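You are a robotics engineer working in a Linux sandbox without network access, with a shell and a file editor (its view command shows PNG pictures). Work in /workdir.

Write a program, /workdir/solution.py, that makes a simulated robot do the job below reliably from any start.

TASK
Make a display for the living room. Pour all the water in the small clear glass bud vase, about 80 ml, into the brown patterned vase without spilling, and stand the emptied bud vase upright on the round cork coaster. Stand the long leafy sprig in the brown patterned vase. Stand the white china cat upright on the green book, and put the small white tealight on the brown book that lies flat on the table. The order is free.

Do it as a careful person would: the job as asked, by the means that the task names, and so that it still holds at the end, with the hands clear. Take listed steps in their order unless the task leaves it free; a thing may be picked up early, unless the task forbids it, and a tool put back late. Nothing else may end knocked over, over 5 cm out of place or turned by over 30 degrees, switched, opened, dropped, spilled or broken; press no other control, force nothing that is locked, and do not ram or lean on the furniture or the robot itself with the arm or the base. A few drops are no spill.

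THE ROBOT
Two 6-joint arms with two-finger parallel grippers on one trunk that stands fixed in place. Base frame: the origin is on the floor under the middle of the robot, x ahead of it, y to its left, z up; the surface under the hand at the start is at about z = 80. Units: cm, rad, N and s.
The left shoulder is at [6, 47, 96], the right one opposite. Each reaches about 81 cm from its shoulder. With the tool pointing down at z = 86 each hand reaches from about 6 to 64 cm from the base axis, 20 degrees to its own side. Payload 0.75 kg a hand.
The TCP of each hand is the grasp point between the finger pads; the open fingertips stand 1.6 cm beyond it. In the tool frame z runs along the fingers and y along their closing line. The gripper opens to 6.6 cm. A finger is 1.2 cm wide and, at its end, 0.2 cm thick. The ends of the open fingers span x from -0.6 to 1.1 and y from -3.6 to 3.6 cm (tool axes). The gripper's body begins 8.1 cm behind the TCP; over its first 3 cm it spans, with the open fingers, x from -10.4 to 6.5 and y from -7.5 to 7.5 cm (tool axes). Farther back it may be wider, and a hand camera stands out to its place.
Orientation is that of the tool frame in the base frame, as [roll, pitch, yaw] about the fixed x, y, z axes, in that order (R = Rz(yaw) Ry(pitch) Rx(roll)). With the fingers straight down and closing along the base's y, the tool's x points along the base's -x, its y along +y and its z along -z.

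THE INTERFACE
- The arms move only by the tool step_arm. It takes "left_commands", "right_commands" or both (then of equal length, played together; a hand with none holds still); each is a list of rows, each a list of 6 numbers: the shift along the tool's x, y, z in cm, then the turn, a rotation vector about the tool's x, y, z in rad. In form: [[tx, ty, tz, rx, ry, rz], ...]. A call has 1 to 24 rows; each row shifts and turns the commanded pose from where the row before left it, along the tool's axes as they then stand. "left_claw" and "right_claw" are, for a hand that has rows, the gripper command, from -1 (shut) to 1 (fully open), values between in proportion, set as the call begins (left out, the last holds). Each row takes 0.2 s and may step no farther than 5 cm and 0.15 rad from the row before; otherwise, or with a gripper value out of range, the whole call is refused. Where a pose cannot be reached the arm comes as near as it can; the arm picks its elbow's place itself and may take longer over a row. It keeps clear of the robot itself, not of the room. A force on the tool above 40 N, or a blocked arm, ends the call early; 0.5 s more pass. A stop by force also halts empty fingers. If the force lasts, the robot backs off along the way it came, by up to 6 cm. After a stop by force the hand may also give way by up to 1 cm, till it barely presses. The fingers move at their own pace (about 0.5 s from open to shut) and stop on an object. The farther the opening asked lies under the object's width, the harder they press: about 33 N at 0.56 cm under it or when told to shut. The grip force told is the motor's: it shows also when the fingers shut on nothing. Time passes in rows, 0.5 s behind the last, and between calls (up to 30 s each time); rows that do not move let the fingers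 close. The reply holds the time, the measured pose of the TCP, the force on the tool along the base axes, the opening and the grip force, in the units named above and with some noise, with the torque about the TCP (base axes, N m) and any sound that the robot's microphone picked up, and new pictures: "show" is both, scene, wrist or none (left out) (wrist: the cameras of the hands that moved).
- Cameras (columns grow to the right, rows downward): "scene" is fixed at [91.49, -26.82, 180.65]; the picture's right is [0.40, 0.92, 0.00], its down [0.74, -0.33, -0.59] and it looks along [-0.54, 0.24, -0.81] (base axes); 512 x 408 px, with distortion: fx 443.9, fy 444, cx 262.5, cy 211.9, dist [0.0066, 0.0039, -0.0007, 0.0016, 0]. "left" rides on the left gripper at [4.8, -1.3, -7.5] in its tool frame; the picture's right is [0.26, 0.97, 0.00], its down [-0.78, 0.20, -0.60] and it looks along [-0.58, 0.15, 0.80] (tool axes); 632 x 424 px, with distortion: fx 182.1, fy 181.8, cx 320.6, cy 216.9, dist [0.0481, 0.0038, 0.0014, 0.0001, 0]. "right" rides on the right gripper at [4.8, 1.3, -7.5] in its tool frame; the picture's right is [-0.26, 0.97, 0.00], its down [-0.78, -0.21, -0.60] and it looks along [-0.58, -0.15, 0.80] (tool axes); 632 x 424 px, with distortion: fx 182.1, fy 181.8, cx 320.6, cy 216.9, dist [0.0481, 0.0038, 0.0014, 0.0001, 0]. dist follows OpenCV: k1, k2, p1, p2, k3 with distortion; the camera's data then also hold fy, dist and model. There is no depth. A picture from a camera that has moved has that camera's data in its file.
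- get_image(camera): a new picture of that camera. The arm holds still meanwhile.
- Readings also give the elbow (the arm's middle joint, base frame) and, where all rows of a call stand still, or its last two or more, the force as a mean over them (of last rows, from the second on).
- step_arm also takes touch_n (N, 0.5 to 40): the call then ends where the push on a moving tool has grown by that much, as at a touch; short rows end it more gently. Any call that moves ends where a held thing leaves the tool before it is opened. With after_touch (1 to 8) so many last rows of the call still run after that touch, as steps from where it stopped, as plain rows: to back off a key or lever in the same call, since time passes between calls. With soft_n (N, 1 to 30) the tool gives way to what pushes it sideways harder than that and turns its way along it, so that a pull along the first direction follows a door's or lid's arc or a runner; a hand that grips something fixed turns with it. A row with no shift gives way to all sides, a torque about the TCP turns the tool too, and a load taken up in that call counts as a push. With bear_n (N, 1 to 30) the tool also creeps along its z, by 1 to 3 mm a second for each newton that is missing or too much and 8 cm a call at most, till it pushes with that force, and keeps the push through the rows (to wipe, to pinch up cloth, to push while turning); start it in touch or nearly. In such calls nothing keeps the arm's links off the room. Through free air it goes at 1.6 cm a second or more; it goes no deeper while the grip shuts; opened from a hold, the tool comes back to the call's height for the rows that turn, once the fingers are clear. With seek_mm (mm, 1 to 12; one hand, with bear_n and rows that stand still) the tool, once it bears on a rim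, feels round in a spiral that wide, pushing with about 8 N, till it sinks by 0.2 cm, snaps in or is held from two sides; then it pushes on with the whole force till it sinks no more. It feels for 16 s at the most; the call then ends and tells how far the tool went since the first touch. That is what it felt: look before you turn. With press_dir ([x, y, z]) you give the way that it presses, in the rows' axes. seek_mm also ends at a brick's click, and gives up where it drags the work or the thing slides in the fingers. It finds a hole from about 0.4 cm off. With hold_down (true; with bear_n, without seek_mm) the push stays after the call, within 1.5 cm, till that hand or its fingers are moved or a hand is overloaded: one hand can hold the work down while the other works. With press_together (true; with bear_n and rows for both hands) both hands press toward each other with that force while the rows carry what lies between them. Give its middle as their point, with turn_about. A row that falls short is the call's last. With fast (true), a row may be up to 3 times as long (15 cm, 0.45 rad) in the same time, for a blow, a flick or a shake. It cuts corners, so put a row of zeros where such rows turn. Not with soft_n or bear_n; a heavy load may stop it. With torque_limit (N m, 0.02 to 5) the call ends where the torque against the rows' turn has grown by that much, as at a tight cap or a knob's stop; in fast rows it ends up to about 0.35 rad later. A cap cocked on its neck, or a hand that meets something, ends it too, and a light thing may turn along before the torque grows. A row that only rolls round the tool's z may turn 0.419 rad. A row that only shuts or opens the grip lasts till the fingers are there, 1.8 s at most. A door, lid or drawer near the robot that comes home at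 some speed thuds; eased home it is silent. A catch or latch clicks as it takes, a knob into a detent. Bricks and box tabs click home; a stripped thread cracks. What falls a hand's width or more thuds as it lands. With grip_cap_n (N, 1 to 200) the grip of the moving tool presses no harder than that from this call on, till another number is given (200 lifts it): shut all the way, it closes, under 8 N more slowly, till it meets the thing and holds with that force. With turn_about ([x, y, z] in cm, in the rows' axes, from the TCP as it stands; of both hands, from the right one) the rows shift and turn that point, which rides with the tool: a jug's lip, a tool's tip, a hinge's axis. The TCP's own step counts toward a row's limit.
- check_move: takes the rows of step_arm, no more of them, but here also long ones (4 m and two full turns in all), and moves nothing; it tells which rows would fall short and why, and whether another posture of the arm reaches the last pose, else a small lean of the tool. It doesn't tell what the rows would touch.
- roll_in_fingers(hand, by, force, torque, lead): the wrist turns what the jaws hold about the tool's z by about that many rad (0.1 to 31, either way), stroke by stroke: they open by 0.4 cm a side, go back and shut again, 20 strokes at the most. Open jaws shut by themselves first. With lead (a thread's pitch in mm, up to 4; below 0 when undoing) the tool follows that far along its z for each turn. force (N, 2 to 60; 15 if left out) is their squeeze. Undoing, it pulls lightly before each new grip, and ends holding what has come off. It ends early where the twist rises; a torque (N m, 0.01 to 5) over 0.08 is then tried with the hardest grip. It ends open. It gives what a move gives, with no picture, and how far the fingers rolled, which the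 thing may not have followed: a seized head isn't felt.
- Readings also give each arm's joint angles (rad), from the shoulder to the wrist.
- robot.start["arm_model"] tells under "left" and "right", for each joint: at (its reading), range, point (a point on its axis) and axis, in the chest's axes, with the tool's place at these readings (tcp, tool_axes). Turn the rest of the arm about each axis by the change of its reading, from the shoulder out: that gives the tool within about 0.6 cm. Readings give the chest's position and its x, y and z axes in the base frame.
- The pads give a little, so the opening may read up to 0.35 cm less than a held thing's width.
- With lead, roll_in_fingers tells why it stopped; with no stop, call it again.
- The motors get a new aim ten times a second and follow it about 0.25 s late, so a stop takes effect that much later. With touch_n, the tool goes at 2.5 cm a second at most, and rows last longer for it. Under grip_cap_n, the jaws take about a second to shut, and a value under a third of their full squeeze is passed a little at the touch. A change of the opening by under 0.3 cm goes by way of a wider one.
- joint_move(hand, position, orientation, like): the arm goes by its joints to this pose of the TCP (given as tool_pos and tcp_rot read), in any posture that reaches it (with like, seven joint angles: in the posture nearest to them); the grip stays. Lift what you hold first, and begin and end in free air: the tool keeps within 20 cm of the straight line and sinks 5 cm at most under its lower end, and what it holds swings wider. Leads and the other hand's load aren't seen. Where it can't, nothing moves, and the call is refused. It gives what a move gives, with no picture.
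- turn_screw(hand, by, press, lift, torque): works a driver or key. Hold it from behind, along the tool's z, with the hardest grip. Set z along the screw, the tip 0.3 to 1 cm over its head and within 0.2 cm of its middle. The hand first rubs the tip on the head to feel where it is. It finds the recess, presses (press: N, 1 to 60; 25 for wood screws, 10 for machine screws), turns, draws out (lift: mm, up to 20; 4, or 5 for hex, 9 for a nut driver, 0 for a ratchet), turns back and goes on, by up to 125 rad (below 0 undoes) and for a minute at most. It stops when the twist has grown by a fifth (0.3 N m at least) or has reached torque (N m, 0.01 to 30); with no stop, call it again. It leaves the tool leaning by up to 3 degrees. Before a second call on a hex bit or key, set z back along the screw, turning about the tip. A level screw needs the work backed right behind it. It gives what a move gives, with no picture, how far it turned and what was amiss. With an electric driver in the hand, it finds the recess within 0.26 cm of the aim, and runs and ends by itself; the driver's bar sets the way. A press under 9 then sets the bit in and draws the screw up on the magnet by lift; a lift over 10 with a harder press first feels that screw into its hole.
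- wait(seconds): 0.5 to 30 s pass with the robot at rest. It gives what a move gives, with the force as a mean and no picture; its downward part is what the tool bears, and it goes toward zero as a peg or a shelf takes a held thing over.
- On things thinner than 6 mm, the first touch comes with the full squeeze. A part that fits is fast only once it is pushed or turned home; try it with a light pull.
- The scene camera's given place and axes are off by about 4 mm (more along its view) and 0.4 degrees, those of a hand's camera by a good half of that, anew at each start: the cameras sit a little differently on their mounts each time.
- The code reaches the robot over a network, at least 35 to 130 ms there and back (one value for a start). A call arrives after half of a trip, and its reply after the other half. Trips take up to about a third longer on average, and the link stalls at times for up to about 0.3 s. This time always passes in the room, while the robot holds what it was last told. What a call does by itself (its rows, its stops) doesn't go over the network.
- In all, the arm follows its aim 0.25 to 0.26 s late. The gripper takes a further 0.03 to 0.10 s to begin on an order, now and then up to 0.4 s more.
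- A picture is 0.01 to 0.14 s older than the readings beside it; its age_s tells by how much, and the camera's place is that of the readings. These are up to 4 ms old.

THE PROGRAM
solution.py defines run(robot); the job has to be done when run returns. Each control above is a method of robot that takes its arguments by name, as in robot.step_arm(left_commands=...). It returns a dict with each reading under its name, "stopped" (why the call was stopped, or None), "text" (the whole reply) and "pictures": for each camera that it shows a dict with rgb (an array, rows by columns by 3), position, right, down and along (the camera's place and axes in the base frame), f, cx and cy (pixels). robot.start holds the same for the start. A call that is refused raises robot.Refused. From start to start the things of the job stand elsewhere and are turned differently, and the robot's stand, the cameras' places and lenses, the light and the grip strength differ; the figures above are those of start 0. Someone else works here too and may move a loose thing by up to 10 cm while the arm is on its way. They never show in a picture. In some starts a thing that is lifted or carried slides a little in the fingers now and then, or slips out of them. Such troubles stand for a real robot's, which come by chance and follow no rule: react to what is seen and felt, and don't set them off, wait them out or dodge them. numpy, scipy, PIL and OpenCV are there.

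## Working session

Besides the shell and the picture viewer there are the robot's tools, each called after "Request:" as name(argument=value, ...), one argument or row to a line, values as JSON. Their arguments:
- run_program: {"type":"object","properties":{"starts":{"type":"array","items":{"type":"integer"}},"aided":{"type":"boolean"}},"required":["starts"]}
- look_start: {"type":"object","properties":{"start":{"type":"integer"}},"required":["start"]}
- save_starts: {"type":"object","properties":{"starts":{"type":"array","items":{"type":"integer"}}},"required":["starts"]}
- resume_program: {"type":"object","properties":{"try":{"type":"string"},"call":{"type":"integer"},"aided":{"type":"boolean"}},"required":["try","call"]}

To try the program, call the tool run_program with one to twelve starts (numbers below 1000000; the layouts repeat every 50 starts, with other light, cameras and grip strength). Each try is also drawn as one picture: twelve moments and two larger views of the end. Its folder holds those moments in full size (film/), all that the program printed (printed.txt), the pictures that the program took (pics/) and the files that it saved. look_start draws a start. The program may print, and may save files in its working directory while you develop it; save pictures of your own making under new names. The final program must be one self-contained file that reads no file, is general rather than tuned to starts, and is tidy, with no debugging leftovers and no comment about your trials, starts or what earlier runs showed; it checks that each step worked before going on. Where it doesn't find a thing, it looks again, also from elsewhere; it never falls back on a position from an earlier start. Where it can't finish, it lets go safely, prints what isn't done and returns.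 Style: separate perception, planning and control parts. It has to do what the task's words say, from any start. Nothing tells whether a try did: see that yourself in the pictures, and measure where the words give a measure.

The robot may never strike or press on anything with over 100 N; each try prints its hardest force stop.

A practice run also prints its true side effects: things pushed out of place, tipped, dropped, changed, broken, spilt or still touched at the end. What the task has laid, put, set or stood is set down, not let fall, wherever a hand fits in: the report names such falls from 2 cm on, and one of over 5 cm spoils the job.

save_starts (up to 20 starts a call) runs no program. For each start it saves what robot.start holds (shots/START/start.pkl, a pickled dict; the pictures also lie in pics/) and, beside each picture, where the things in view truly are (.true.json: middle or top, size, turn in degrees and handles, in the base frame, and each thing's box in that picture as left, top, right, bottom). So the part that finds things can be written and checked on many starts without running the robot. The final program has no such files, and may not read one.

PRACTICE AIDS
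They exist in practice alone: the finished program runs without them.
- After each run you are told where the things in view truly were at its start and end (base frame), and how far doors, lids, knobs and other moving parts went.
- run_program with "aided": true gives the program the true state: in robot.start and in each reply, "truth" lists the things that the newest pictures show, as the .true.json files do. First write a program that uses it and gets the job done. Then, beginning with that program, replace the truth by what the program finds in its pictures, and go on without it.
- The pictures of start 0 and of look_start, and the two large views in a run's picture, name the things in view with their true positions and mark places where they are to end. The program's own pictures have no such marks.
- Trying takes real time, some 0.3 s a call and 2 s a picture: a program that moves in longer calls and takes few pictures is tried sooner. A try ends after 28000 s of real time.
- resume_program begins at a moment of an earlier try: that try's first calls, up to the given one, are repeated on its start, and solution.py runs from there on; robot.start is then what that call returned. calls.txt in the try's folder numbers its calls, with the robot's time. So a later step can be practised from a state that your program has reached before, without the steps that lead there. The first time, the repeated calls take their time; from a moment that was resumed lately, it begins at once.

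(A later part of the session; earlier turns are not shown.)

```bash
cd /workdir; cat src/d_planning.py; 
```

```text
# =====================================================================================
# Planning: the robot's shape, clearance and paths
# =====================================================================================

# Boxes (x, y and z ranges): in tool axes from the TCP, and in link or forearm axes from the wrist.
HAND_BOXES = [((-3.4, 3.2), (-7.5, 7.5), (-10.6, -7.6)), ((3.0, 6.5), (-2.6, 2.6), (-10.6, -7.0)),
              ((-11.3, -3.0), (-2.4, 2.4), (-14.0, -9.0)), ((-3.2, 3.2), (-3.2, 3.2), (-13.5, -10.6))]
LINK_BOXES = [((-3.6, 2.2), (-3.0, 3.0), (-1.5, 7.0))]
FOREARM_BOXES = [((-2.6, 2.6), (-3.3, 3.3), (-13.0, 1.5)), ((-2.6, 2.6), (-2.6, 2.6), (-32.0, -13.0))]
UPPER_ARM_BOX = ((-3.5, 3.5), (-4.5, 4.5), (-8.0, 33.0))
HAND_POINTS = np.concatenate([box_points(box, 2.4) for box in HAND_BOXES])
LINK_POINTS = np.concatenate([box_points(box, 3.0) for box in LINK_BOXES])
FOREARM_POINTS = np.concatenate([box_points(box, 3.5) for box in FOREARM_BOXES])


def finger_section(z, opening, sign):
    low, high, thickness = (np.interp(-z, -FINGER[:, 0], FINGER[:, k]) for k in (1, 2, 3))
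    return np.array([[x, sign * (opening / 2 + y), z] for x in (low, high) for y in (0.0, thickness)])


def finger_pieces(opening):
    """Both fingers as convex pieces, each given by its corners in tool axes."""
    return [np.concatenate([finger_section(a, opening, sign), finger_section(b, opening, sign)])
            for sign in (-1, 1) for a, b in zip(FINGER[:-1, 0], FINGER[1:, 0])]


def finger_points(opening):
    return np.concatenate([finger_section(z, opening, sign) for sign in (-1, 1) for z in np.linspace(1.6, -7, 8)])


def arm_boxes(chain, q):
    """The arm and the gripper's body as boxes, each with the pose in whose axes it is given."""
    _, wrist, forearm, link, tool = chain.frames(q)
    upper = turn(2, q[0]) @ turn(1, q[1] + 0.1)
    groups = ((HAND_BOXES, wrist + HAND * tool[:, 2], tool), (LINK_BOXES, wrist, link),
              (FOREARM_BOXES, wrist, forearm), ([UPPER_ARM_BOX], chain.shoulder, upper))
    return [(Pose(origin, axes), box) for boxes, origin, axes in groups for box in boxes]


class Column:
    """An upright round obstacle, given by its foot and its radius at a list of heights."""

    def __init__(self, foot, profile):
        self.foot, self.profile = np.array(foot, np.float32), np.array(profile, float)

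    def distance(self, points):
        heights, radii = self.profile.T
        x, y, z = np.moveaxis(points - self.foot, -1, 0)
        beside, above = np.sqrt(x * x + y * y) - np.interp(z, heights, radii), z - heights[-1]
        return np.where((beside > 0) & (above > 0), np.sqrt(beside**2 + above**2), np.maximum(beside, above))


class Block:
    """An obstacle shaped like a box, given in the axes of a pose."""

    def __init__(self, pose, box):
        self.half_size = np.ptp(box, axis=1).astype(np.float32) / 2
        self.middle, self.axes = pose.place(np.mean(box, 1))[0].astype(np.float32), pose.axes.astype(np.float32)

    def distance(self, points):
        x, y, z = np.moveaxis(np.abs((points - self.middle) @ self.axes) - self.half_size, -1, 0)
        return np.maximum(np.maximum(x, y), z)


def block(*box):
    return Block(standing(np.zeros(3)), box)


def obstacle(name, pose):
    """The room that a thing takes up."""
    if name in ROUND and pose.axes[2, 2] > 0.98:
        return Column(pose.position, ROUND[name])
    points = surface(name)
    return Block(pose, np.c_[points.min(0), points.max(0)])


class Group:
    """Several obstacles kept at a further distance; points that are far from all of them are rated quickly."""

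    def __init__(self, blocks, margin):
        self.blocks, self.margin = blocks, margin
        corners = np.array([shape.middle + sign * np.abs(shape.axes) @ shape.half_size
                            for shape in blocks for sign in (-1, 1)])
        self.bounds = block(*np.c_[corners.min(0), corners.max(0)])

    def distance(self, points):
        found = self.bounds.distance(points)
        near = found < 3 + self.margin
        found[near] = np.min([shape.distance(points[near]) for shape in self.blocks], 0)
        return found - self.margin


class Space:
    """What one arm has to keep clear of, with the opening of its fingers and what they hold.

    The fingers and the load may come right down to the `obstacles` named in `touchable`.
    """

    def __init__(self, chain, obstacles, opening, load=(), touchable=()):
        self.chain, self.obstacles, self.touchable = chain, obstacles, touchable
        self.tips = np.concatenate([finger_points(opening), np.reshape(load, (-1, 3))])

    def clearance(self, q):
        """The least distance to any obstacle for each row of joint angles; -inf if out of reach."""
        q = np.reshape(q, (-1, 6))
        least = np.full(len(q), -np.inf)
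        valid = np.flatnonzero(np.isfinite(q).all(1))
        for first in range(0, len(valid), 100):
            rows = valid[first:first + 100]
            _, wrist, forearm, link, tool = self.chain.frames(q[rows])
            tcp = wrist + HAND * tool[..., 2]
            parts = ((self.tips, tcp, tool), (HAND_POINTS, tcp, tool), (LINK_POINTS, wrist, link),
                     (FOREARM_POINTS, wrist, forearm))
            points = np.concatenate([Pose(origin, axes).place(local) for local, origin, axes in parts], 1)
            points = points.astype(np.float32)
            least[rows] = np.min([shape.distance(points[:, len(self.tips) * (name in self.touchable):]).min(1)
                                  for name, shape in self.obstacles.items()], 0)
        return least

    def rate(self, tools, bend, enough=2.0):
        """Joint angles for tool poses, and a cost: 0 is easy and well clear, inf cannot be done."""
        q = self.chain.inverse(*tools, bend)
        clearance = self.clearance(q)
        margin = np.minimum(np.minimum(q - JOINT_LOW, JOINT_HIGH - q).min(-1), np.abs(q[:, 4]) - STRAIGHT_WRIST)
        cost = (np.maximum(0, enough - clearance)**2 + 0.15 * np.abs(q[:, 3]) + 0.03 * np.abs(q[:, 5])
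                + 4 * np.maximum(0, 0.25 - margin) + 3 * np.maximum(0, 0.55 - q[:, 2]))
        return q, np.where((clearance > 0.4) & (margin > 0.04), cost, np.inf)


def travel(chain, a, b):
    """A measure in cm of how far the hand goes between joint angles."""
    change = np.abs(np.asarray(b) - a)
    return np.maximum(norm(chain.forward(b)[0] - chain.forward(a)[0]), (change * [30, 30, 30, 12, 16, 10]).max(-1))


def wrist_corners(a, b):
    """Way points from `a` toward `b` that keep the forearm's twist while the wrist passes through straight."""
    if a[4] * b[4] >= 0:
        return [a]
    shares = np.clip((1.3 * STRAIGHT_WRIST * np.sign([a[4], b[4]]) - a[4]) / (b[4] - a[4]), 0, 1)
    corners = a + shares[:, None] * (b - a)
    corners[:, 3] = a[3] if shares[0] == 0 else b[3] if shares[1] == 1 else corners[:, 3].mean()
    return [a, *corners]


def elbow_corners(a, b):
    """Way points from `a` toward `b` that turn a stretched arm's shoulder and elbow in turn, lifting first."""
    if (b[1] - a[1]) * (b[2] - a[2]) >= 0 or min(a[2], b[2]) >= STRETCHED:
        return [a]
    first, last = a + np.clip((np.minimum([a[2], b[2]], STRETCHED) - a[2]) / (b[2] - a[2]), 0, 1)[:, None] * (b - a)
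    corner = (first + last) / 2
    corner[1:3] = np.minimum(first, last)[1:3]
    return [a, first, corner, last]


def joint_path(chain, points, spacing=1.5):
    """A dense path through joint angles that the robot can follow."""
    for corners in (elbow_corners, wrist_corners):
        points = [q for a, b in zip(points[:-1], points[1:]) for q in corners(a, b)] + [points[-1]]
    return np.concatenate([np.linspace(a, b, 2 + int(travel(chain, a, b) / spacing))
                           for a, b in zip(points[:-1], points[1:])])


def tool_path(chain, tools, bend):
    """Joint angles through a dense list of poses, or None if the arm cannot follow them smoothly."""
    path = chain.inverse(*tools, bend)
    return path if np.abs(np.diff(path, axis=0)).max() < 0.3 else None


def tool_line(chain, q, goal, spacing=0.5):
    """Joint angles along a straight line of the TCP from `q` to a pose, or None."""
    position, axes = chain.forward(q)
    shift, rotation = goal.position - position, to_rotvec(goal.axes @ axes.T)
    share = np.linspace(0, 1, 2 + int(max(norm(shift), 15 * norm(rotation)) / spacing))[:, None]
    return tool_path(chain, Pose(position + share * shift, from_rotvec(share * rotation) @ axes), bend_of(q))


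def plan_transit(space, start, goal, upright=None, wanted=2.5, needed=0.5):
    """A joint path with the best clearance that a search over one or two way points finds, or None.

    `upright` is the axis of a load, in tool axes, that is to be carried level and low.
    """
    chain, rng = space.chain, np.random.default_rng(0)
    ends = space.clearance([start, goal])
    ceiling = chain.forward(np.array([start, goal]))[0][:, 2].max() + 3

    def rate(points, floor):
        path = joint_path(chain, points)
        gone = np.r_[0, np.cumsum(travel(chain, path[:-1], path[1:]))]
        cost = 0.004 * gone[-1]
        if upright is not None:
            positions, axes = chain.forward(path)
            tilts = np.arccos(np.clip((axes @ upright)[:, 2], -1, 1))
            cost += 8 * max(0.0, tilts.max() - max(0.15, tilts[0])) + 0.04 * max(0.0, positions[:, 2].max() - ceiling)
        if -cost <= floor:
            return -np.inf, -np.inf, path
        due = np.minimum(wanted, np.minimum(ends[0] + 0.3 * gone, ends[1] + 0.3 * (gone[-1] - gone)))
        for stride in (5, 1):
            found = space.clearance(path[::stride])
            score = min(0.0, (found - due[::stride]).min()) - cost
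            if score <= floor:
                return -np.inf, -np.inf, path
        return score, (found - np.minimum(due - 0.2, needed)).min(), path

    def way_point(share, spread):
        q = start + share * (goal - start)
        position, axes = chain.forward(q)
        if upright is not None:
            axes = swing(axes @ upright, UP) @ axes
        rise = 12 if upright is None else rng.uniform(0, 12)
        shifted = position + spread * (rng.normal(size=3) * [7, 7, rise / 2] + rise * UP - 6 * heading(q[0]))
        axes = turn(2, chain.outward(shifted) - chain.outward(position) + spread * rng.normal() * 0.3) @ axes
        return chain.inverse(shifted, axes, bend_of(q))

    best = rate([start, goal], -np.inf)
    enough = -0.2 - 0.007 * travel(chain, start, goal)
    for attempt in range(600):
        if best[0] > enough or (attempt > 120 and best[1] >= 0 and best[0] > enough - 0.006 * attempt):
            break
        shares = [rng.uniform(0, 1)] if attempt % 2 else [rng.uniform(0, 0.3), rng.uniform(0.7, 1)]
        vias = [way_point(share, rng.uniform(0.02, 0.4 + min(1.0, attempt / 60))) for share in shares]
        if np.isfinite(vias).all():
            best = max(best, rate([start, *vias, goal], best[0]), key=lambda rated: rated[0])
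    return best[2] if best[1] >= 0 else None
```

```bash
cd /workdir; cat src/d_plans.py; 
```

```text
# =====================================================================================
# Planning: grasps, places, the pour and viewpoints
# =====================================================================================

@dataclass(frozen=True)
class Handling:
    """How wide the fingers open for a thing, what they read when holding it, from how far they come, its kg."""

    opening: float
    widths: tuple
    standoff: float
    mass: float


HANDLING = {"cat": Handling(6.6, (3.3, 5.0), 5.0, 0.15), "tealight": Handling(6.0, (3.2, 4.1), 5.0, 0.02),
            "bud vase": Handling(5.0, (1.0, 2.5), 7.0, 0.16), "sprig": Handling(2.0, (0.2, 0.9), 4.0, 0.02)}
LIFT = 4.5
POUR_TILTS = degrees(0, 143, 2)
INSERT_STEPS = 45


def pinch(point, axes, pad=PAD):
    """Tool poses that bring a spot between the pads to a point."""
    return Pose(point - axes @ pad, axes)


def withdrawn(name, tools, distance):
    """Tool poses drawn away from a grasp: backward from the bud vase or a sprig in the air, else upward."""
    if name == "bud vase" or (name == "sprig" and tools.position[..., 2].min() > TABLE + 6):
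        return tools.backed(distance)
    return tools.shifted(distance * UP)


def cat_grasps(chain, cat):
    """From above on the head, with the jaws on its front and back or on its sides."""
    closing, lean = combinations(degrees(0, 360, 90), degrees(-50, 51, 10))
    axes = cat.axes @ turn(2, closing - np.pi / 2) @ turn(1, np.pi - lean)
    return pinch(cat.place(CAT_HEAD + [0, 0, 0.2])[0], axes, PAD * [1, 0, 0]), 0.6 * lean**2 + 0.2 * np.cos(closing)**2


def tealight_grasps(chain, tealight):
    yaw, pitch, roll = combinations(degrees(-90, 91, 10), degrees(35, 91, 5), [0, np.pi])
    axes = tool_axes(chain.outward(tealight.position) + yaw, pitch, roll)
    return pinch(tealight.position + 0.9 * UP, axes, [0.37, 0, 0.9]), np.pi / 2 - pitch + 0.3 * np.abs(yaw)


def bud_grasps(chain, bud):
    """From the side, low on the neck."""
    yaw, pitch = combinations(degrees(-70, 71, 10), degrees(15, 51, 5))
    axes = tool_axes(chain.outward(bud.position) + yaw, pitch)
    return pinch(bud.position + 10.2 * UP, axes, PAD * [1, 0, 0]), 1.5 * np.abs(pitch - 0.4) + 0.3 * np.abs(yaw)


def stem_grasps(chain, sprig, distances=(BARE_STEM - 2.3,), leans=degrees(-20, 56, 5)):
    """At these distances from the stem's end, with the fingertips down on what it lies on."""
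    along, lean, tip, flip = combinations(distances, leans, degrees(-30, 31, 5), [0, np.pi])
    axes = turn(2, bearing(-sprig.axes[:, 2])) @ turn(0, tip) @ turn(1, np.pi - lean) @ turn(2, flip)
    corners = np.concatenate([finger_section(1.6, 2 * STEM_RADIUS, sign) for sign in (-1, 1)])
    tools = pinch(sprig.position + along[:, None] * sprig.axes[:, 2], axes, [0.37, 0, 1.4])
    sunk = sprig.position[2] - STEM_HEIGHT - tools.place(corners)[..., 2].min(1)
    return tools.shifted(sunk[:, None] * UP), 10 * tip**2 + lean**2 + 8 * np.minimum(lean, 0)**2


def stem_end_grasps(chain, sprig):
    return stem_grasps(chain, sprig, (2.5, 4.5), degrees(-55, 21, 5))


def offered_stem_grasps(chain, sprig):
    """Just under the leaves of a sprig that the other hand holds out."""
    lean, tip, side, flip = combinations(degrees(0, 41, 10), degrees(-40, 41, 10), [0, np.pi], [0, np.pi])
    axes = sprig.axes @ turn(2, side + tip + np.pi / 2) @ turn(1, np.pi / 2 + lean) @ turn(2, flip)
    return pinch(sprig.place((BARE_STEM - 2.3) * UP)[0], axes, [0.37, 0, 0.6]), 2 * tip**2 + lean**2


GRASPS = {"cat": cat_grasps, "tealight": tealight_grasps, "bud vase": bud_grasps, "sprig": stem_grasps}


def upright_rests(feet):
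    """Poses that stand a thing on any of these feet, turned any way."""
    feet, yaws = np.atleast_2d(feet), degrees(0, 360, 10)
    return standing(np.repeat(feet, len(yaws), 0), np.tile(yaws, len(feet)))


def pour_path(mouth, held, tool_heading, way):
    """Tool poses that tip the bud vase through POUR_TILTS over a vase's mouth.

    It turns about the level line along `tool_heading`, to one side or the other.
    """
    tilt = POUR_TILTS[:, None]
    keys = np.array([[0, 11, 1.5], [30, 7, 2.8], [55, 2.6, 2.7], [64, 1.7, 2.2], [76, 1.0, 1.3], [90, 0.8, 0.9],
                     [142, 0.2, 0.8]])
    short, above = (np.interp(tilt, np.radians(keys[:, 0]), keys[:, k]) for k in (1, 2))
    axis = way * heading(np.array(tool_heading))
    toward = np.cross(axis, UP)
    upright = swing(held.axes[:, 2], UP)
    axes = from_rotvec(tilt * axis) @ turn(2, tool_heading - bearing(upright[:, 2])) @ upright
    lip = mouth + above * UP - short * toward - BUD[-1, 1] * (np.cos(tilt) * toward - np.sin(tilt) * UP)
    return pinch(lip, axes, held.place(BUD[-1, 0] * UP)[0])


def insert_path(mouth, held, tool_heading, lean):
    """Tool poses that lower the sprig's cut end down the middle of a vase, righting the sprig on the way."""
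    depth = min(VASE_DEPTH - 0.4, held.inverse().place(PAD + [0, 0, 1])[0, 2] - 0.6)
    below = np.linspace(-4.0, depth, INSERT_STEPS)
    tilt = np.minimum(lean, np.arctan2(0.9, np.maximum(below, 0)))
    forward = turn(2, tool_heading - bearing(held.axes[2]))
    axes = from_rotvec(-tilt[:, None] * heading(np.array(tool_heading + np.pi / 2))) @ forward
    return Pose(mouth - below[:, None] * UP, axes) * held.inverse()


@dataclass
class Plan:
    """The joint angles in free air from which an action starts, and what was chosen for it."""

    cost: float
    side: str
    start: np.ndarray
    choice: object = None


def cheapest(plans):
    return min((plan for plan in plans if plan is not None and np.isfinite(plan.cost)),
               key=lambda plan: plan.cost, default=None)


class Planner:
    """Chooses actions from what the world holds and from where the arms stand.

    A `use` is one of the methods that plan what a hand does with a load: given the side, the
    load and the bend of the wrist, it gives a plan or None.
    """

    def __init__(self, arms, world):
        self.arms, self.world = arms, world

    def space(self, side, opening, load=None, touchable=(), floor=TABLE, other_joints=None):
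        world, other = self.world, self.arms[OTHER[side]]
        obstacles = {name: obstacle(name, pose) for name, pose in world.things.items()
                     if load is None or name != load.name}
        obstacles["table"] = block((20, 130), (-100, 100), (0, floor if world.things else TABLE + VASE[-1, 0]))
        obstacles["far side"] = block((76, 130), (-100, 100), (0, 110))
        obstacles["stand"] = block((-20, 20), (-60, 60), (0, 83.5))
        obstacles["shoulder"] = Column(at_height(NOMINAL[side].shoulder, TABLE), [(0, 9), (12, 8), (20, 6)])
        if world.planted:
            obstacles["leaves"] = Column(world.top_of("vase"), [(0, 3), (3, 6), (SPRIG_LENGTH - VASE_DEPTH + 1, 7)])
        q = other.joints if other_joints is None else other_joints
        tool, reach = Pose(*other.chain.forward(q)), other.opening / 2
        boxes = arm_boxes(other.chain, q) + [(tool, ((-2, 2.5), (-reach - 2, reach + 2), (-8, 1.6)))]
        obstacles["other arm"] = Group([Block(*box) for box in boxes], 1.0)
        if other.side in world.loads:
            obstacles[world.loads[other.side].name] = obstacle(world.loads[other.side].name, tool * world.loads[other.side].pose)
        points = () if load is None else load.pose.place(surface(load.name))
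        return Space(self.arms[side].chain, obstacles, opening, points, touchable)

    def carrying(self, side, load, **options):
        return self.space(side, np.mean(HANDLING[load.name].widths), load, **options)

    def detour(self, side, q):
        return 0.015 * travel(self.arms[side].chain, self.arms[side].joints, np.nan_to_num(q))

    def transit(self, side, goal):
        """A joint path to a goal that stays above whatever small things may lie on the table."""
        arm, load = self.arms[side], self.world.loads.get(side)
        upright = None if load is None or load.name == "sprig" else load.pose.axes[:, 2]
        return plan_transit(self.space(side, arm.opening, load, floor=TABLE + BOOK[2]), arm.joints, goal, upright)

    def rate_grasps(self, side, name, thing, grasps, **options):
        """The candidate grasps that the arm can reach, the best first, as plans that choose a load."""
        handling, plans = HANDLING[name], []
        tools, costs = grasps(self.arms[side].chain, thing)
        space = self.space(side, handling.opening, touchable=("table", name) + tuple(
            support for support in GOALS.values() if thing.position[2] > TABLE + 0.5), **options)
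        for bend in (1.0, -1.0):
            total = costs + space.rate(tools, bend)[1]
            good = np.flatnonzero(np.isfinite(total))
            if len(good):
                starts, more = space.rate(withdrawn(name, tools[good], handling.standoff), bend, 1.0)
                more = more + space.rate(tools[good].shifted(LIFT * UP), bend, 1.0)[1]
                plans += [Plan(total[k] + 0.3 * extra, side, start, Load(name, tools[k].inverse() * thing, thing))
                          for k, start, extra in zip(good, starts, more) if np.isfinite(extra)]
        return sorted(plans, key=lambda plan: plan.cost)

    def useful(self, plans, use, enough=4, most=50):
        """The best of some grasps, counting in what can be done with the load afterwards."""
        found = []
        for plan in plans[:most // 2] + plans[most // 2::1 + len(plans) // most * 2]:
            then = use(plan.side, plan.choice, bend_of(plan.start))
            if then is not None:
                found.append(replace(plan, cost=plan.cost + 0.7 * then.cost))
                if len(found) == enough:
                    break
        return cheapest(found)

    def grasp(self, name, use, grasps, sides=SIDES):
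        thing = self.world.pose_of(name, {side: arm.joints for side, arm in self.arms.items()})
        return cheapest(self.useful(self.rate_grasps(side, name, thing, grasps), use) for side in sides)

    def placement(self, side, load, bend, rests, costs=0.0):
        """Choose one of some poses in which the load could be set down."""
        touchable = ("table",) + tuple(support for support in GOALS.values() if rests.position[0, 2] > TABLE + 0.5)
        space = self.space(side, HANDLING[load.name].opening, load, touchable)
        tools = rests * load.pose.inverse()
        rise = max(3.0, TABLE + LIFT - rests.position[0, 2])
        starts, above = space.rate(tools.shifted(rise * UP), bend)
        leaving = space.chain.inverse(*withdrawn(load.name, tools, HANDLING[load.name].standoff), bend)
        costs = costs + space.rate(tools, bend)[1] + 0.3 * above + self.detour(side, starts)
        best = np.where(np.isfinite(leaving).all(1), costs, np.inf).argmin()
        return cheapest([Plan(costs[best], side, starts[best], rests[best])])

    def to_goal(self, side, load, bend):
        return self.placement(side, load, bend, upright_rests(self.world.top_of(GOALS[load.name])))

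    def to_origin(self, side, load, bend):
        rests = load.origin[None] if load.name == "sprig" else upright_rests(load.origin.position)
        return self.placement(side, load, bend, rests)

    def to_middle(self, side, load, bend):
        """Set the load down where the table is bare, both arms reach well and nothing stands close."""
        spots = self.world.bare
        gaps = [obstacle(name, pose).distance(spots + UP) for name, pose in self.world.things.items() if name != load.name]
        costs = (0.2 * np.max([norm(spots - chain.shoulder) for chain in NOMINAL.values()], 0)
                 + 0.3 * np.maximum(0, 12 - norm(spots - self.world.things["vase"].position)))
        costs = np.where((np.min(gaps, 0) > 5) & (norm(spots - load.origin.position) > 6), costs, np.inf)
        best = np.argsort(costs)[:20]
        rests = upright_rests(spots[best])
        return self.placement(side, load, bend, rests, np.repeat(costs[best], len(rests.position) // len(best)))

    def pour_joints(self, side, load, bend, choice):
        """The joint path of a pour and how well it clears everything, or None."""
        path = tool_path(self.arms[side].chain, pour_path(self.world.top_of("vase"), load.pose, *choice), bend)
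        if path is None:
            return None, 0.0
        close, clear = (self.carrying(side, load, touchable=names).clearance(path[::3]).min() for names in ((), ("vase",)))
        return (path if close > 0.2 and clear > 0.8 else None), clear

    def pour(self, side, load, bend):
        plans, outward = [], self.arms[side].chain.outward(self.world.top_of("vase"))
        for choice in zip(*combinations(outward + degrees(-70, 71, 10), [1, -1])):
            path, clear = self.pour_joints(side, load, bend, choice)
            if path is not None:
                steps = np.abs(np.diff(path, axis=0))
                margin = np.minimum(path - JOINT_LOW, JOINT_HIGH - path).min()
                cost = (max(0, 2.5 - clear)**2 + 0.1 * steps.sum() + 3 * steps.max() + 4 * max(0, 0.25 - margin)
                        + 3 * max(0, 0.5 - np.abs(path[:, 4]).min()) + 2 * max(0, STRETCHED - path[:, 2].min()))
                plans.append(Plan(cost + 0.5 * self.detour(side, path[0]), side, path[0], choice))
        return cheapest(plans)

    def pour_and_place(self, side, load, bend):
        plan = self.pour(side, load, bend)
        if plan is None:
            return None
        then = self.to_goal(side, load, bend) if "coaster" in self.world.things else None
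        return replace(plan, cost=plan.cost + (5.0 if then is None else then.cost))

    def insertion(self, side, load, bend):
        mouth, space = self.world.top_of("vase"), self.carrying(side, load, touchable=("vase", "table"))
        plans = []
        for choice in zip(*combinations(space.chain.outward(mouth) + degrees(-75, 76, 15), degrees(0, 31, 10))):
            tools = insert_path(mouth, load.pose, *choice)
            path = tool_path(space.chain, tools, bend)
            if path is not None and tool_line(space.chain, path[-1], tools[-1].backed(6.0)) is not None:
                cost = space.rate(tools[::11], bend)[1].max() + 3 * max(0, STRETCHED - path[:, 2].min()) + choice[1]
                plans.append(Plan(cost + 0.5 * self.detour(side, path[0]), side, path[0], choice))
        return cheapest(plans)

    def offer(self, side, load, bend):
        """Hold the sprig out level, so that the other hand can take it and stand it in the vase."""
        x, y, z, yaw, roll = combinations([32, 39, 46], [2, 8, 14], [101, 106], degrees(-30, 31, 30), degrees(-40, 41, 20))
        axes = turn(2, INWARD[side] * np.pi / 2 + yaw) @ turn(1, np.pi / 2) @ turn(2, roll + np.pi / 2)
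        if (load.origin.axes[2, 1] > 0) != (axes[:, 2, 1].mean() > 0):
            axes = axes @ turn(2, np.pi)
        poses = Pose(np.c_[x, -INWARD[side] * y, z], axes)
        starts, costs = self.carrying(side, load).rate(poses * load.pose.inverse(), bend, 4.0)
        costs = costs + 0.3 * self.detour(side, starts)
        for k in np.argsort(costs)[:6]:
            if np.isfinite(costs[k]):
                takes = self.rate_grasps(OTHER[side], "sprig", poses[k], offered_stem_grasps, other_joints=starts[k])
                if takes and takes[0].cost < 3:
                    return Plan(costs[k] + takes[0].cost, side, starts[k])
        return None

    def viewpoint(self, side, target, distance, pitch, yaw=0.0):
        """Joint angles that aim the hand's camera at a target, about from this distance and direction."""
        arm = self.arms[side]
        far, down, turned = combinations(distance * np.array([0.8, 1, 1.2]), pitch + degrees(-20, 21, 10),
                                         yaw + degrees(-30, 31, 10))
        axes = tool_axes(arm.chain.outward(target) + turned, down)
        tools = pinch(target - far[:, None] * axes[..., 2], axes, HAND_CAMERA)
        wish = 3 * np.abs(far / distance - 1) + 2 * np.abs(down - pitch) + 2 * np.abs(turned - yaw)
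        space = self.space(side, FULL_OPENING, floor=TABLE + BUD[-1, 0])
        plans = []
        for bend in (1.0, -1.0):
            starts, costs = space.rate(tools, bend, 3.0)
            costs = costs + wish + 0.3 * self.detour(side, starts) + 3 * np.maximum(0, STRETCHED - np.nan_to_num(starts[:, 2]))
            plans.append(Plan(costs.min(), side, starts[costs.argmin()]))
        return cheapest(plans)

    def posture(self, side, x, y, z, pitch, roll, yaw):
        """Joint angles for a pose that is mirrored between the arms; its angles are in degrees."""
        position, sign = np.array([x, -INWARD[side] * y, z], float), INWARD[side]
        axes = tool_axes(NOMINAL[side].outward(position) + sign * np.radians(yaw), np.radians(pitch), sign * np.radians(roll))
        options = [NOMINAL[side].inverse(position, axes, bend) for bend in (1.0, -1.0)]
        return min(options, key=lambda q: np.nan_to_num(abs(q[3]), nan=np.inf))
```

```bash
cd /workdir; cat src/e_control.py; 
```

```text
# =====================================================================================
# Control: the arms
# =====================================================================================

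class Interrupted(Trouble):
    """The robot ended a move early: it met something, or lost what it held."""


class Arm:
    """Moves one arm along paths of joint readings, making up for its sag and friction."""

    LEVERS = np.array([50, 50, 40, 15, 20, 5])

    def __init__(self, rig, side):
        self.rig, self.side = rig, side
        self.nominal = NOMINAL[side]
        self.aim = self.wanted = None
        self.direction, self.trim = np.zeros(6), np.zeros(6)
        self.payload = 0.0

    @property
    def chain(self):
        return self.rig.calibration.chains[self.side]

    @property
    def joints(self):
        return from_reading(self.side, self.rig.readings[self.side + "_joint angles"])

    @property
    def pose(self):
        return Pose(*self.chain.forward(self.joints))

    @property
    def opening(self):
        return self.rig.readings[self.side + "_opening"]

    def lag(self, q):
        """How far each joint sags under the arm's weight, and how far friction lets it trail."""
        elbow, wrist, _, _, tool = self.nominal.frames(q)
        ahead = heading(q[0])
        masses = ((0.45 * elbow + 0.55 * wrist, 0.32), (0.15 * elbow + 0.85 * wrist, 0.41),
                  (wrist + tool @ [-1.3, 0, 9.6], 0.82), (wrist + HAND * tool[:, 2], self.payload))
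        on_elbow = sum(0.0981 * mass * (centre - elbow) @ ahead for centre, mass in masses)
        on_shoulder = on_elbow + 0.0981 * (1.95 + self.payload) * (elbow - self.nominal.shoulder) @ ahead
        sag = [0, 0.19 * on_shoulder, 0.1 * on_elbow, 0, 0, 0]
        friction = [0.15, 0.5 + 0.09 * abs(on_shoulder), 0.45, 0.18, 0.25, 0.17]
        return np.radians(sag), np.radians(friction)

    def lean(self, step):
        """Note which way each joint has to be pushed against its friction."""
        self.direction = np.clip(self.direction + step / 0.001, -1, 1)
        if self.wanted[2] < STRETCHED and self.direction[1] * self.direction[2] < 0:
            self.direction[1 if 2 * abs(step[1]) < abs(step[2]) else 2] = 0

    def aim_for(self, q):
        """The joint command that should bring the arm from its last wanted angles to `q`."""
        self.lean(q - self.wanted)
        self.wanted = q
        sag, friction = self.lag(q)
        return q - sag + self.direction * friction + self.trim

    def anchor(self):
        """Make the robot's commanded pose a known one again, about where the arm stands."""
        self.wanted, self.direction, self.trim = self.joints, np.zeros(6), np.zeros(6)
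        aim = self.aim_for(self.wanted)
        position, axes = self.nominal.forward(aim)
        self.rig.call("joint_move", hand=self.side, position=position.tolist(), like=to_reading(self.side, aim),
                      orientation=Rotation.from_matrix(axes).as_euler("xyz").tolist())
        self.aim = aim

    def send(self, aims, **options):
        rows = []
        for aim in aims:
            (start, start_axes), (end, end_axes) = self.nominal.forward(self.aim), self.nominal.forward(aim)
            pieces = 1 + int(max(norm(end - start) / 4.8, norm(to_rotvec(start_axes.T @ end_axes)) / 0.145))
            for q in np.linspace(self.aim, aim, pieces + 1)[1:]:
                end, end_axes = self.nominal.forward(q)
                rows.append(np.r_[start_axes.T @ (end - start), to_rotvec(start_axes.T @ end_axes)].tolist())
                start, start_axes = end, end_axes
            self.aim = aim
        for first in range(0, len(rows), 24):
            reply = self.rig.call("step_arm", **{self.side + "_commands": rows[first:first + 24]}, **options)
            if reply["stopped"] or "out of reach" in reply["text"]:
                self.aim = None
                raise Interrupted(f"the {self.side} arm was stopped: {reply['stopped'] or 'out of reach'}")
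        if np.abs(self.joints - self.aim).max() > 0.25:
            self.aim = None
            raise Interrupted(f"the {self.side} arm has strayed from its path")

    def follow(self, path, speed=16.0):
        """Go along a joint path, starting and stopping each call gently; `speed` is in cm a second."""
        if self.aim is None:
            self.anchor()
        path = np.concatenate([[self.wanted], path[1:]])
        gone = np.r_[0, np.cumsum(travel(self.nominal, path[:-1], path[1:]) + 1e-9)]
        rows = gone[-1] / (0.2 * speed)
        calls = 1 + int(rows / 21)
        count = int(rows / calls) + 3
        pace = np.minimum(np.minimum(np.arange(count), np.arange(count)[::-1]) + 0.6, 3)
        for call in range(calls):
            marks = (call + np.cumsum(pace) / pace.sum()) / calls * gone[-1]
            steps = np.stack([np.interp(marks, gone, column) for column in path.T], 1)
            self.send([self.aim_for(q) for q in steps])

    def slide(self, goal, speed=6.0):
        """Move the TCP along a straight line to a pose."""
        if self.aim is None:
            self.anchor()
        path = tool_line(self.chain, self.wanted, goal)
        if path is None:
            raise Trouble(f"the {self.side} arm cannot follow a straight line")
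        self.follow(path, speed)

    def retrace(self, path, speed):
        """Go back to the start of a path from wherever the arm is on it."""
        nearest = travel(self.nominal, path, self.joints).argmin()
        self.follow(np.concatenate([[self.joints], path[nearest::-1]]), speed)

    def settle(self, tolerance=0.15, tries=2):
        """Work off what is left of the error at the end of a path."""
        for _ in range(tries):
            error = self.wanted - self.joints
            off = np.abs(error * self.LEVERS) > tolerance
            if not off.any():
                break
            self.lean(off * error)
            self.trim = np.clip(self.trim + 0.6 * off * error, -0.015, 0.015)
            self.send([self.aim_for(self.wanted)])

    def grip(self, opening, rows=4, **options):
        if self.aim is None:
            self.anchor()
        claw = float(np.clip(2 * opening / FULL_OPENING - 1, -1, 1))
        self.send([self.aim] * rows, **{self.side + "_claw": claw}, **options)


class Rig:
    """The link to the robot: its latest readings, its arms and its calibrated cameras."""

    def __init__(self, robot):
        self.robot = robot
        self.readings = dict(robot.start)
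        self.calibration = Calibration()
        self.arms = {side: Arm(self, side) for side in SIDES}

    @property
    def joints(self):
        return {side: arm.joints for side, arm in self.arms.items()}

    def call(self, name, **arguments):
        try:
            reply = getattr(self.robot, name)(**arguments)
        except self.robot.Refused as refusal:
            raise Trouble(f"the robot refused {name}: {refusal}") from refusal
        self.readings.update(reply)
        return reply

    def look(self, source):
        picture = self.call("get_image", camera=source)["pictures"][source]
        return self.calibration.correct(View(source, picture, self.readings))
```

```bash
cd /workdir; cat src/f_job.py; 
```

```text
# =====================================================================================
# Control: the job
# =====================================================================================

# Poses of the right hand, mirrored for the left: x, distance from the middle, z, pitch, roll and yaw.
PARK = (22, 36, 120, 55, 0, 10)
SURVEY = [(50, 19, 108, 85, -100, 30), (26, 44, 114, 30, -110, 60), (25, 38, 107, 55, -20, -10),
          (48, 48, 112, 40, 120, 60), (32, 0, 118, 30, 140, 60), (43, -4, 109, 25, 120, 40),
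          (29, 12, 112, 20, 140, -60), (27, -1, 113, 45, 30, -70)]
SECOND_SURVEY = [(44, 30, 110, 75, 90, 20), (36, 12, 112, 60, -60, 0), (30, 24, 110, 40, 0, 30), (42, 5, 114, 55, 70, 10)]
CAMERAS = ("scene",) + SIDES
TRIES = 4
SEARCHES = 2


class Job:
    """Carries out the steps of the display, checking each and trying again where one fails."""

    def __init__(self, robot):
        self.rig = Rig(robot)
        self.arms = self.rig.arms
        self.world = World(self.rig.calibration)
        self.planner = Planner(self.arms, self.world)
        self.poured = False
        self.searches = dict.fromkeys(FOUND, SEARCHES)

    # ---- moving and looking ----

    def go(self, side, goal):
        """Move through free air to some joint angles."""
        arm, load = self.arms[side], self.world.loads.get(side)
        if travel(arm.chain, arm.joints, goal) < 0.8 and load is None:
            return
        path = self.planner.transit(side, goal)
        if path is None:
            raise Trouble(f"there is no clear way for the {side} arm")
        arm.follow(path, 22 if load is None else 10)
        self.check_grip(side)

    def check_grip(self, side):
        load = self.world.loads.get(side)
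        if load is not None and not self.holds(side, load.name):
            raise Trouble(f"the {load.name} has slipped out of the fingers")

    def holds(self, side, name):
        low, high = HANDLING[name].widths
        return low < self.arms[side].opening < high

    def park(self, sides=SIDES):
        """Draw the empty ones of these hands back."""
        for side in sides:
            if side not in self.world.loads:
                self.open_hand(side, FULL_OPENING)
                self.go(side, self.planner.posture(side, *PARK))

    def open_hand(self, side, opening):
        if abs(self.arms[side].opening - opening) > 0.3:
            self.arms[side].grip(opening)

    def watch(self, side, target, distance=38.0, pitch=0.8, yaw=0.0):
        """Aim an empty hand's camera at a target; tell whether that could be done."""
        plan = None if side in self.world.loads else self.planner.viewpoint(side, target, distance, pitch, yaw)
        if plan is None or self.planner.transit(side, plan.start) is None:
            return False
        self.go(side, plan.start)
        return True

    def make_room(self, side, make_plan):
        """A plan that an arm has a clear way to, with the other hand drawn back if that takes it; else None."""
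        for crowded in (False, True):
            if crowded:
                self.park([OTHER[side]])
            plan = make_plan()
            if plan is not None and self.planner.transit(plan.side, plan.start) is not None:
                return plan
        return None

    def look(self):
        return [self.rig.look(camera) for camera in CAMERAS]

    def observe(self, *focus):
        """Take new pictures; tell by how far any thing is off from where it was believed to be."""
        shift = self.world.observe(self.look(), focus)
        return np.inf if self.world.missing.intersection(focus) else shift

    def survey(self):
        """Photograph the table from many sides, calibrate arms and cameras on that, and find the things."""
        self.park()
        views = self.look()
        for poses in (SURVEY, SECOND_SURVEY):
            for side in SIDES:
                for pose in poses:
                    try:
                        self.go(side, self.planner.posture(side, *pose))
                    except Interrupted:
                        continue
                    views.append(self.rig.look(side))
                self.park()
            if self.rig.calibration.fit(views):
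                self.world.learn(views)
                return
        raise Trouble("the pictures of the table do not agree with each other")

    def find(self, name):
        """Make sure that a resting thing's place is known, looking from more and more places if it is missing."""
        world = self.world
        if name not in world.missing or world.holder(name):
            return
        targets = [(np.array([45.0, y, TABLE]), np.inf) for y in (0.0, -25.0, 25.0)]
        if name in world.things:
            if world.search(name, self.look(), NEARBY):
                return
            targets.insert(0, (world.things[name].place(surface(name)).mean(0), 1.5 * NEARBY))
        for side in SIDES:
            if side not in world.loads:
                self.back_off(side)
        views = []
        for target, reach in targets if self.searches[name] else []:
            for side in SIDES:
                for yaw in (-0.5, 0.5):
                    if self.watch(side, target, 30.0, 1.0, yaw):
                        views.append(self.rig.look(side))
                self.park()
            if world.search(name, views + self.look(), reach):
                return
        self.searches[name] = max(0, self.searches[name] - 1)
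        raise Trouble(f"the {name} is nowhere to be seen")

    def back_off(self, side):
        """Take a low hand straight back and up, as far as it has room."""
        arm = self.arms[side]
        if arm.pose.position[2] > TABLE + 25:
            return
        space = self.planner.space(side, arm.opening, self.world.loads.get(side), ("table",))
        goals = [arm.pose.backed(back).shifted(up * UP) for back, up in ((5, 7), (0, 7), (6, 2), (3, 3), (0, 3))]
        paths = [tool_line(arm.chain, arm.joints, goal) for goal in goals]
        paths = [path for path in paths if path is not None]
        if paths:
            arm.follow(max(paths, key=lambda path: np.minimum(space.clearance(path[2::3]), 1.5).mean()), 8)

    # ---- picking up and setting down ----

    def take(self, name, use):
        """Get a thing into a hand that can `use` it, with the other hand's help if need be; tell which hand."""
        if self.world.holder(name):
            return self.world.holder(name)
        self.find(name)
        if self.planner.grasp(name, use, GRASPS[name]) is not None:
            return self.pick(name, use, GRASPS[name])
        if name == "sprig":
            helper = self.pick(name, self.planner.offer, stem_end_grasps)
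            self.park()
            self.line_up(helper, self.planner.offer, [name], np.inf)
            return self.pick(name, use, offered_stem_grasps, (OTHER[helper],))
        helper = self.pick(name, self.planner.to_middle, GRASPS[name])
        self.set_down(helper, self.planner.to_middle)
        self.park()
        return self.pick(name, use, GRASPS[name])

    def pick(self, name, use, grasps, sides=SIDES):
        """Grasp and lift a thing, following it if it moves and trying again if the fingers miss it."""
        world, misses = self.world, 0
        plan = self.planner.grasp(name, use, grasps, sides)
        if plan is not None and name in world.things:
            self.watch(OTHER[plan.side], (world.things[name] * plan.choice.pose.inverse()).position)
        for _ in range(6):
            self.find(name)
            plan = plan and self.make_room(plan.side, lambda: self.planner.grasp(name, use, grasps, [plan.side]))
            if plan is None:
                raise Trouble(f"no grasp on the {name} is within reach")
            arm, opening = self.arms[plan.side], HANDLING[name].opening + (2.0 if world.holder(name) else 0.0)
            self.open_hand(arm.side, opening)
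            self.go(arm.side, plan.start)
            if self.observe(name) > 1.2:
                continue
            if self.reach_for(arm, plan.choice, 0.4 * (1 + misses) * (name == "sprig" and name in world.things)):
                self.lift(arm, plan.choice)
                return arm.side
            misses += 1
            self.open_hand(arm.side, opening)
            arm.slide(withdrawn(name, arm.pose, HANDLING[name].standoff))
            self.observe(name)
        raise Trouble(f"the {name} could not be grasped")

    def reach_for(self, arm, load, press):
        """Put the fingers round a thing and, if it is still there, shut them; tell whether they hold it."""
        def tool():
            return self.world.pose_of(load.name, self.rig.joints) * load.pose.inverse()

        arm.slide(withdrawn(load.name, tool(), 1.3))
        arm.settle()
        if self.observe(load.name) > 1.0:
            return False
        arm.slide(tool().shifted(-press * UP), 3)
        arm.grip(0, rows=6)
        return self.holds(arm.side, load.name)

    def lift(self, arm, load):
        """Take a grasped thing off what it rests on, or out of the other hand."""
        world, name = self.world, load.name
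        helper = world.holder(name)
        pose = arm.pose.inverse() * world.pose_of(name, self.rig.joints)
        centred = replace(pose, position=pose.position + (load.pose.position - pose.position) * [0, 1, 0])
        origin = world.things.pop(name) if helper is None else world.loads[helper].origin
        world.loads[arm.side] = Load(name, load.pose if name == "sprig" else centred, origin)
        arm.payload = HANDLING[name].mass
        if helper is None:
            arm.slide(arm.pose.shifted(LIFT * UP), 4)
        else:
            self.let_go(helper)
            self.park()
        self.check_grip(arm.side)

    def line_up(self, side, use, focus, tolerance):
        """Carry the load to where its `use` starts, again and again until new pictures show no change."""
        for _ in range(6):
            for name in focus:
                self.find(name)
            plan = self.make_room(side, lambda: use(side, self.world.loads[side], bend_of(self.arms[side].joints)))
            if plan is None:
                raise Trouble(f"the {side} hand cannot go on with the {self.world.loads[side].name} as it holds it")
            self.go(side, plan.start)
            if self.observe(*focus) <= tolerance:
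                return plan
        raise Trouble(f"the pictures of the {' and the '.join(focus)} do not settle")

    def set_down(self, side, use, *support):
        arm, load = self.arms[side], self.world.loads[side]
        rest = self.line_up(side, use, [load.name, *support], 1.5).choice
        tool = rest * load.pose.inverse()
        arm.slide(tool.shifted(0.8 * UP), 4)
        arm.settle()
        arm.slide(tool.shifted(-0.3 * UP), 2)
        self.check_grip(side)
        self.world.things[load.name] = rest
        self.let_go(side)
        self.observe(load.name)

    def let_go(self, side):
        """Open the fingers gently and draw them away."""
        arm, name = self.arms[side], self.world.loads.pop(side).name
        arm.payload = 0.0
        arm.grip(arm.opening + 0.6)
        arm.grip(max(HANDLING[name].opening, 3.0))
        for distance in (9.0 if name == "sprig" else 7.0, 6.0):
            path = tool_line(arm.chain, arm.wanted, withdrawn(name, arm.pose, distance).shifted(0.5 * UP))
            if path is not None:
                arm.follow(path, 6)
                return
        self.back_off(side)

    # ---- the steps ----

    def move(self, name):
        """Put a thing on the book or coaster where it belongs."""
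        self.find(GOALS[name])
        self.set_down(self.take(name, self.planner.to_goal), self.planner.to_goal, GOALS[name])

    def put_away(self):
        """Stand the bud vase on the coaster, once it is empty."""
        if self.poured:
            self.move("bud vase")

    def pour(self):
        """Empty the bud vase into the vase; it stays in the hand."""
        self.find("vase")
        side, focus = self.take("bud vase", self.planner.pour_and_place), ("bud vase", "vase")
        arm, drained = self.arms[side], 0
        for _ in range(4):
            self.watch(OTHER[side], self.world.top_of("vase"), 32.0, 0.55)
            drained += self.tip(arm, self.line_up(side, self.planner.pour, focus, 1.0).choice)
            views = self.look()
            self.world.observe(views, focus)
            self.poured = drained > (self.world.water_line(views) > WATER_LINE)
            if self.poured:
                return
        raise Trouble("the bud vase could not be lined up with the vase")

    def tip(self, arm, choice):
        """Tip the bud vase short of spilling, correct the aim, pour and right it; tell whether it was poured."""
        def joints():
            return self.planner.pour_joints(arm.side, self.world.loads[arm.side], bend_of(arm.joints), choice)[0]

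        path = joints()
        if path is None:
            return False
        aiming, brink = np.searchsorted(POUR_TILTS, np.radians([61, 73]))
        try:
            arm.follow(path[:aiming + 1], 10)
            for _ in range(3):
                arm.settle()
                shift, corrected = self.observe("bud vase", "vase"), joints()
                if shift > 3.0 or corrected is None:
                    return False
                path = corrected
                if shift < 0.8:
                    break
                arm.follow(path[aiming - 1:aiming + 1], 4)
            arm.follow(path[aiming:brink + 1], 4)
            arm.settle()
            arm.follow(path[brink:], 2.5)
            self.rig.call("wait", seconds=5)
            self.check_grip(arm.side)
            return True
        finally:
            arm.retrace(path, 8)

    def plant(self):
        """Stand the sprig in the vase."""
        world = self.world
        self.find("vase")
        side = self.take("sprig", self.planner.insertion)
        arm, load, entered = self.arms[side], world.loads[side], INSERT_STEPS // 3
        for attempt in range(3):
            self.watch(OTHER[side], world.top_of("vase") + 3 * UP, 32.0, 0.55, 0.4 * attempt)
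            choice = self.line_up(side, self.planner.insertion, ("sprig", "vase"), 0.7).choice
            path = tool_path(arm.chain, insert_path(world.top_of("vase"), load.pose, *choice), bend_of(arm.joints))
            if path is None:
                continue
            arm.follow(path[:6], 4)
            arm.settle()
            arm.follow(path[5:entered + 1], 4)
            if self.observe("sprig") < 1.8:
                arm.follow(path[entered:], 5)
                self.check_grip(side)
                world.planted = True
                self.let_go(side)
                return
            arm.retrace(path, 5)
        raise Trouble("the sprig's stem does not go into the vase")

    # ---- the whole ----

    def review(self):
        """With the hands drawn back, check every thing and look for those that are not where they should be."""
        world = self.world
        self.park()
        views = self.look()
        world.observe(views, ())
        if world.planted and world.leaves_over_vase(views) > LEAVES_SEEN:
            world.things.pop("sprig", None)
            world.missing.discard("sprig")
        elif world.planted:
            world.missing.add("sprig")
            world.planted = not self.attempt(self.find, "sprig")
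        for name in FOUND:
            if name in world.things and not (name == "sprig" and world.planted):
                self.attempt(self.find, name)

    def recover(self):
        """After a trouble: put back what is still held, draw the hands away and find what was lost."""
        world = self.world
        for side, load in list(world.loads.items()):
            if self.holds(side, load.name):
                self.back_off(side)
                self.set_down(side, self.planner.to_origin)
            else:
                world.drop(side, self.rig.joints)
                self.arms[side].payload = 0.0
                self.open_hand(side, HANDLING[load.name].opening)
        for side in SIDES:
            self.back_off(side)
        self.review()

    def attempt(self, action, *arguments):
        """Run an action; tell whether it came through without trouble."""
        try:
            action(*arguments)
            return True
        except Trouble as trouble:
            print(f"Trouble: {trouble}.")
            return False

    def undone(self):
        """The steps that are not done, by their description."""
        world = self.world
        steps = {"stand the cat on the green book": (world.at_goal("cat"), self.move, "cat"),
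                 "put the tealight on the brown book": (world.at_goal("tealight"), self.move, "tealight"),
                 "pour the water into the vase": (self.poured, self.pour),
                 "stand the emptied bud vase on the coaster": (self.poured and world.at_goal("bud vase"), self.put_away),
                 "stand the sprig in the vase": (world.planted, self.plant)}
        return {text: step for text, (done, *step) in steps.items() if not done}

    def work(self):
        """Take the first step that is not done, till all are done and reviewed or have used up their tries."""
        tries, reviewed = dict.fromkeys(self.undone(), TRIES), True
        while True:
            text = next((text for text in self.undone() if tries[text]), None)
            if text is None and reviewed:
                return
            if text is None:
                step, reviewed = [self.review], True
            else:
                step, reviewed = self.undone()[text], False
                tries[text] -= 1
            if not (self.attempt(*step) and self.attempt(self.park)) and not self.attempt(self.recover):
                self.attempt(self.recover)

    def finish(self):
        """Leave with empty hands: whatever is still held is lowered onto the table first."""
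        for side, load in list(self.world.loads.items()):
            arm = self.arms[side]
            lowest = (arm.pose * load.pose).place(surface(load.name))[:, 2].min()
            self.attempt(arm.slide, arm.pose.shifted((TABLE - lowest) * UP), 3)
            self.attempt(self.let_go, side)
        self.attempt(self.park)


def run(robot):
    job = Job(robot)
    if job.attempt(job.survey) or job.attempt(job.survey):
        job.attempt(job.work)
    job.finish()
    for text in job.undone():
        print(f"Not done: {text}.")
    for name in job.world.missing:
        print(f"Not seen at the end: the {name}.")
```

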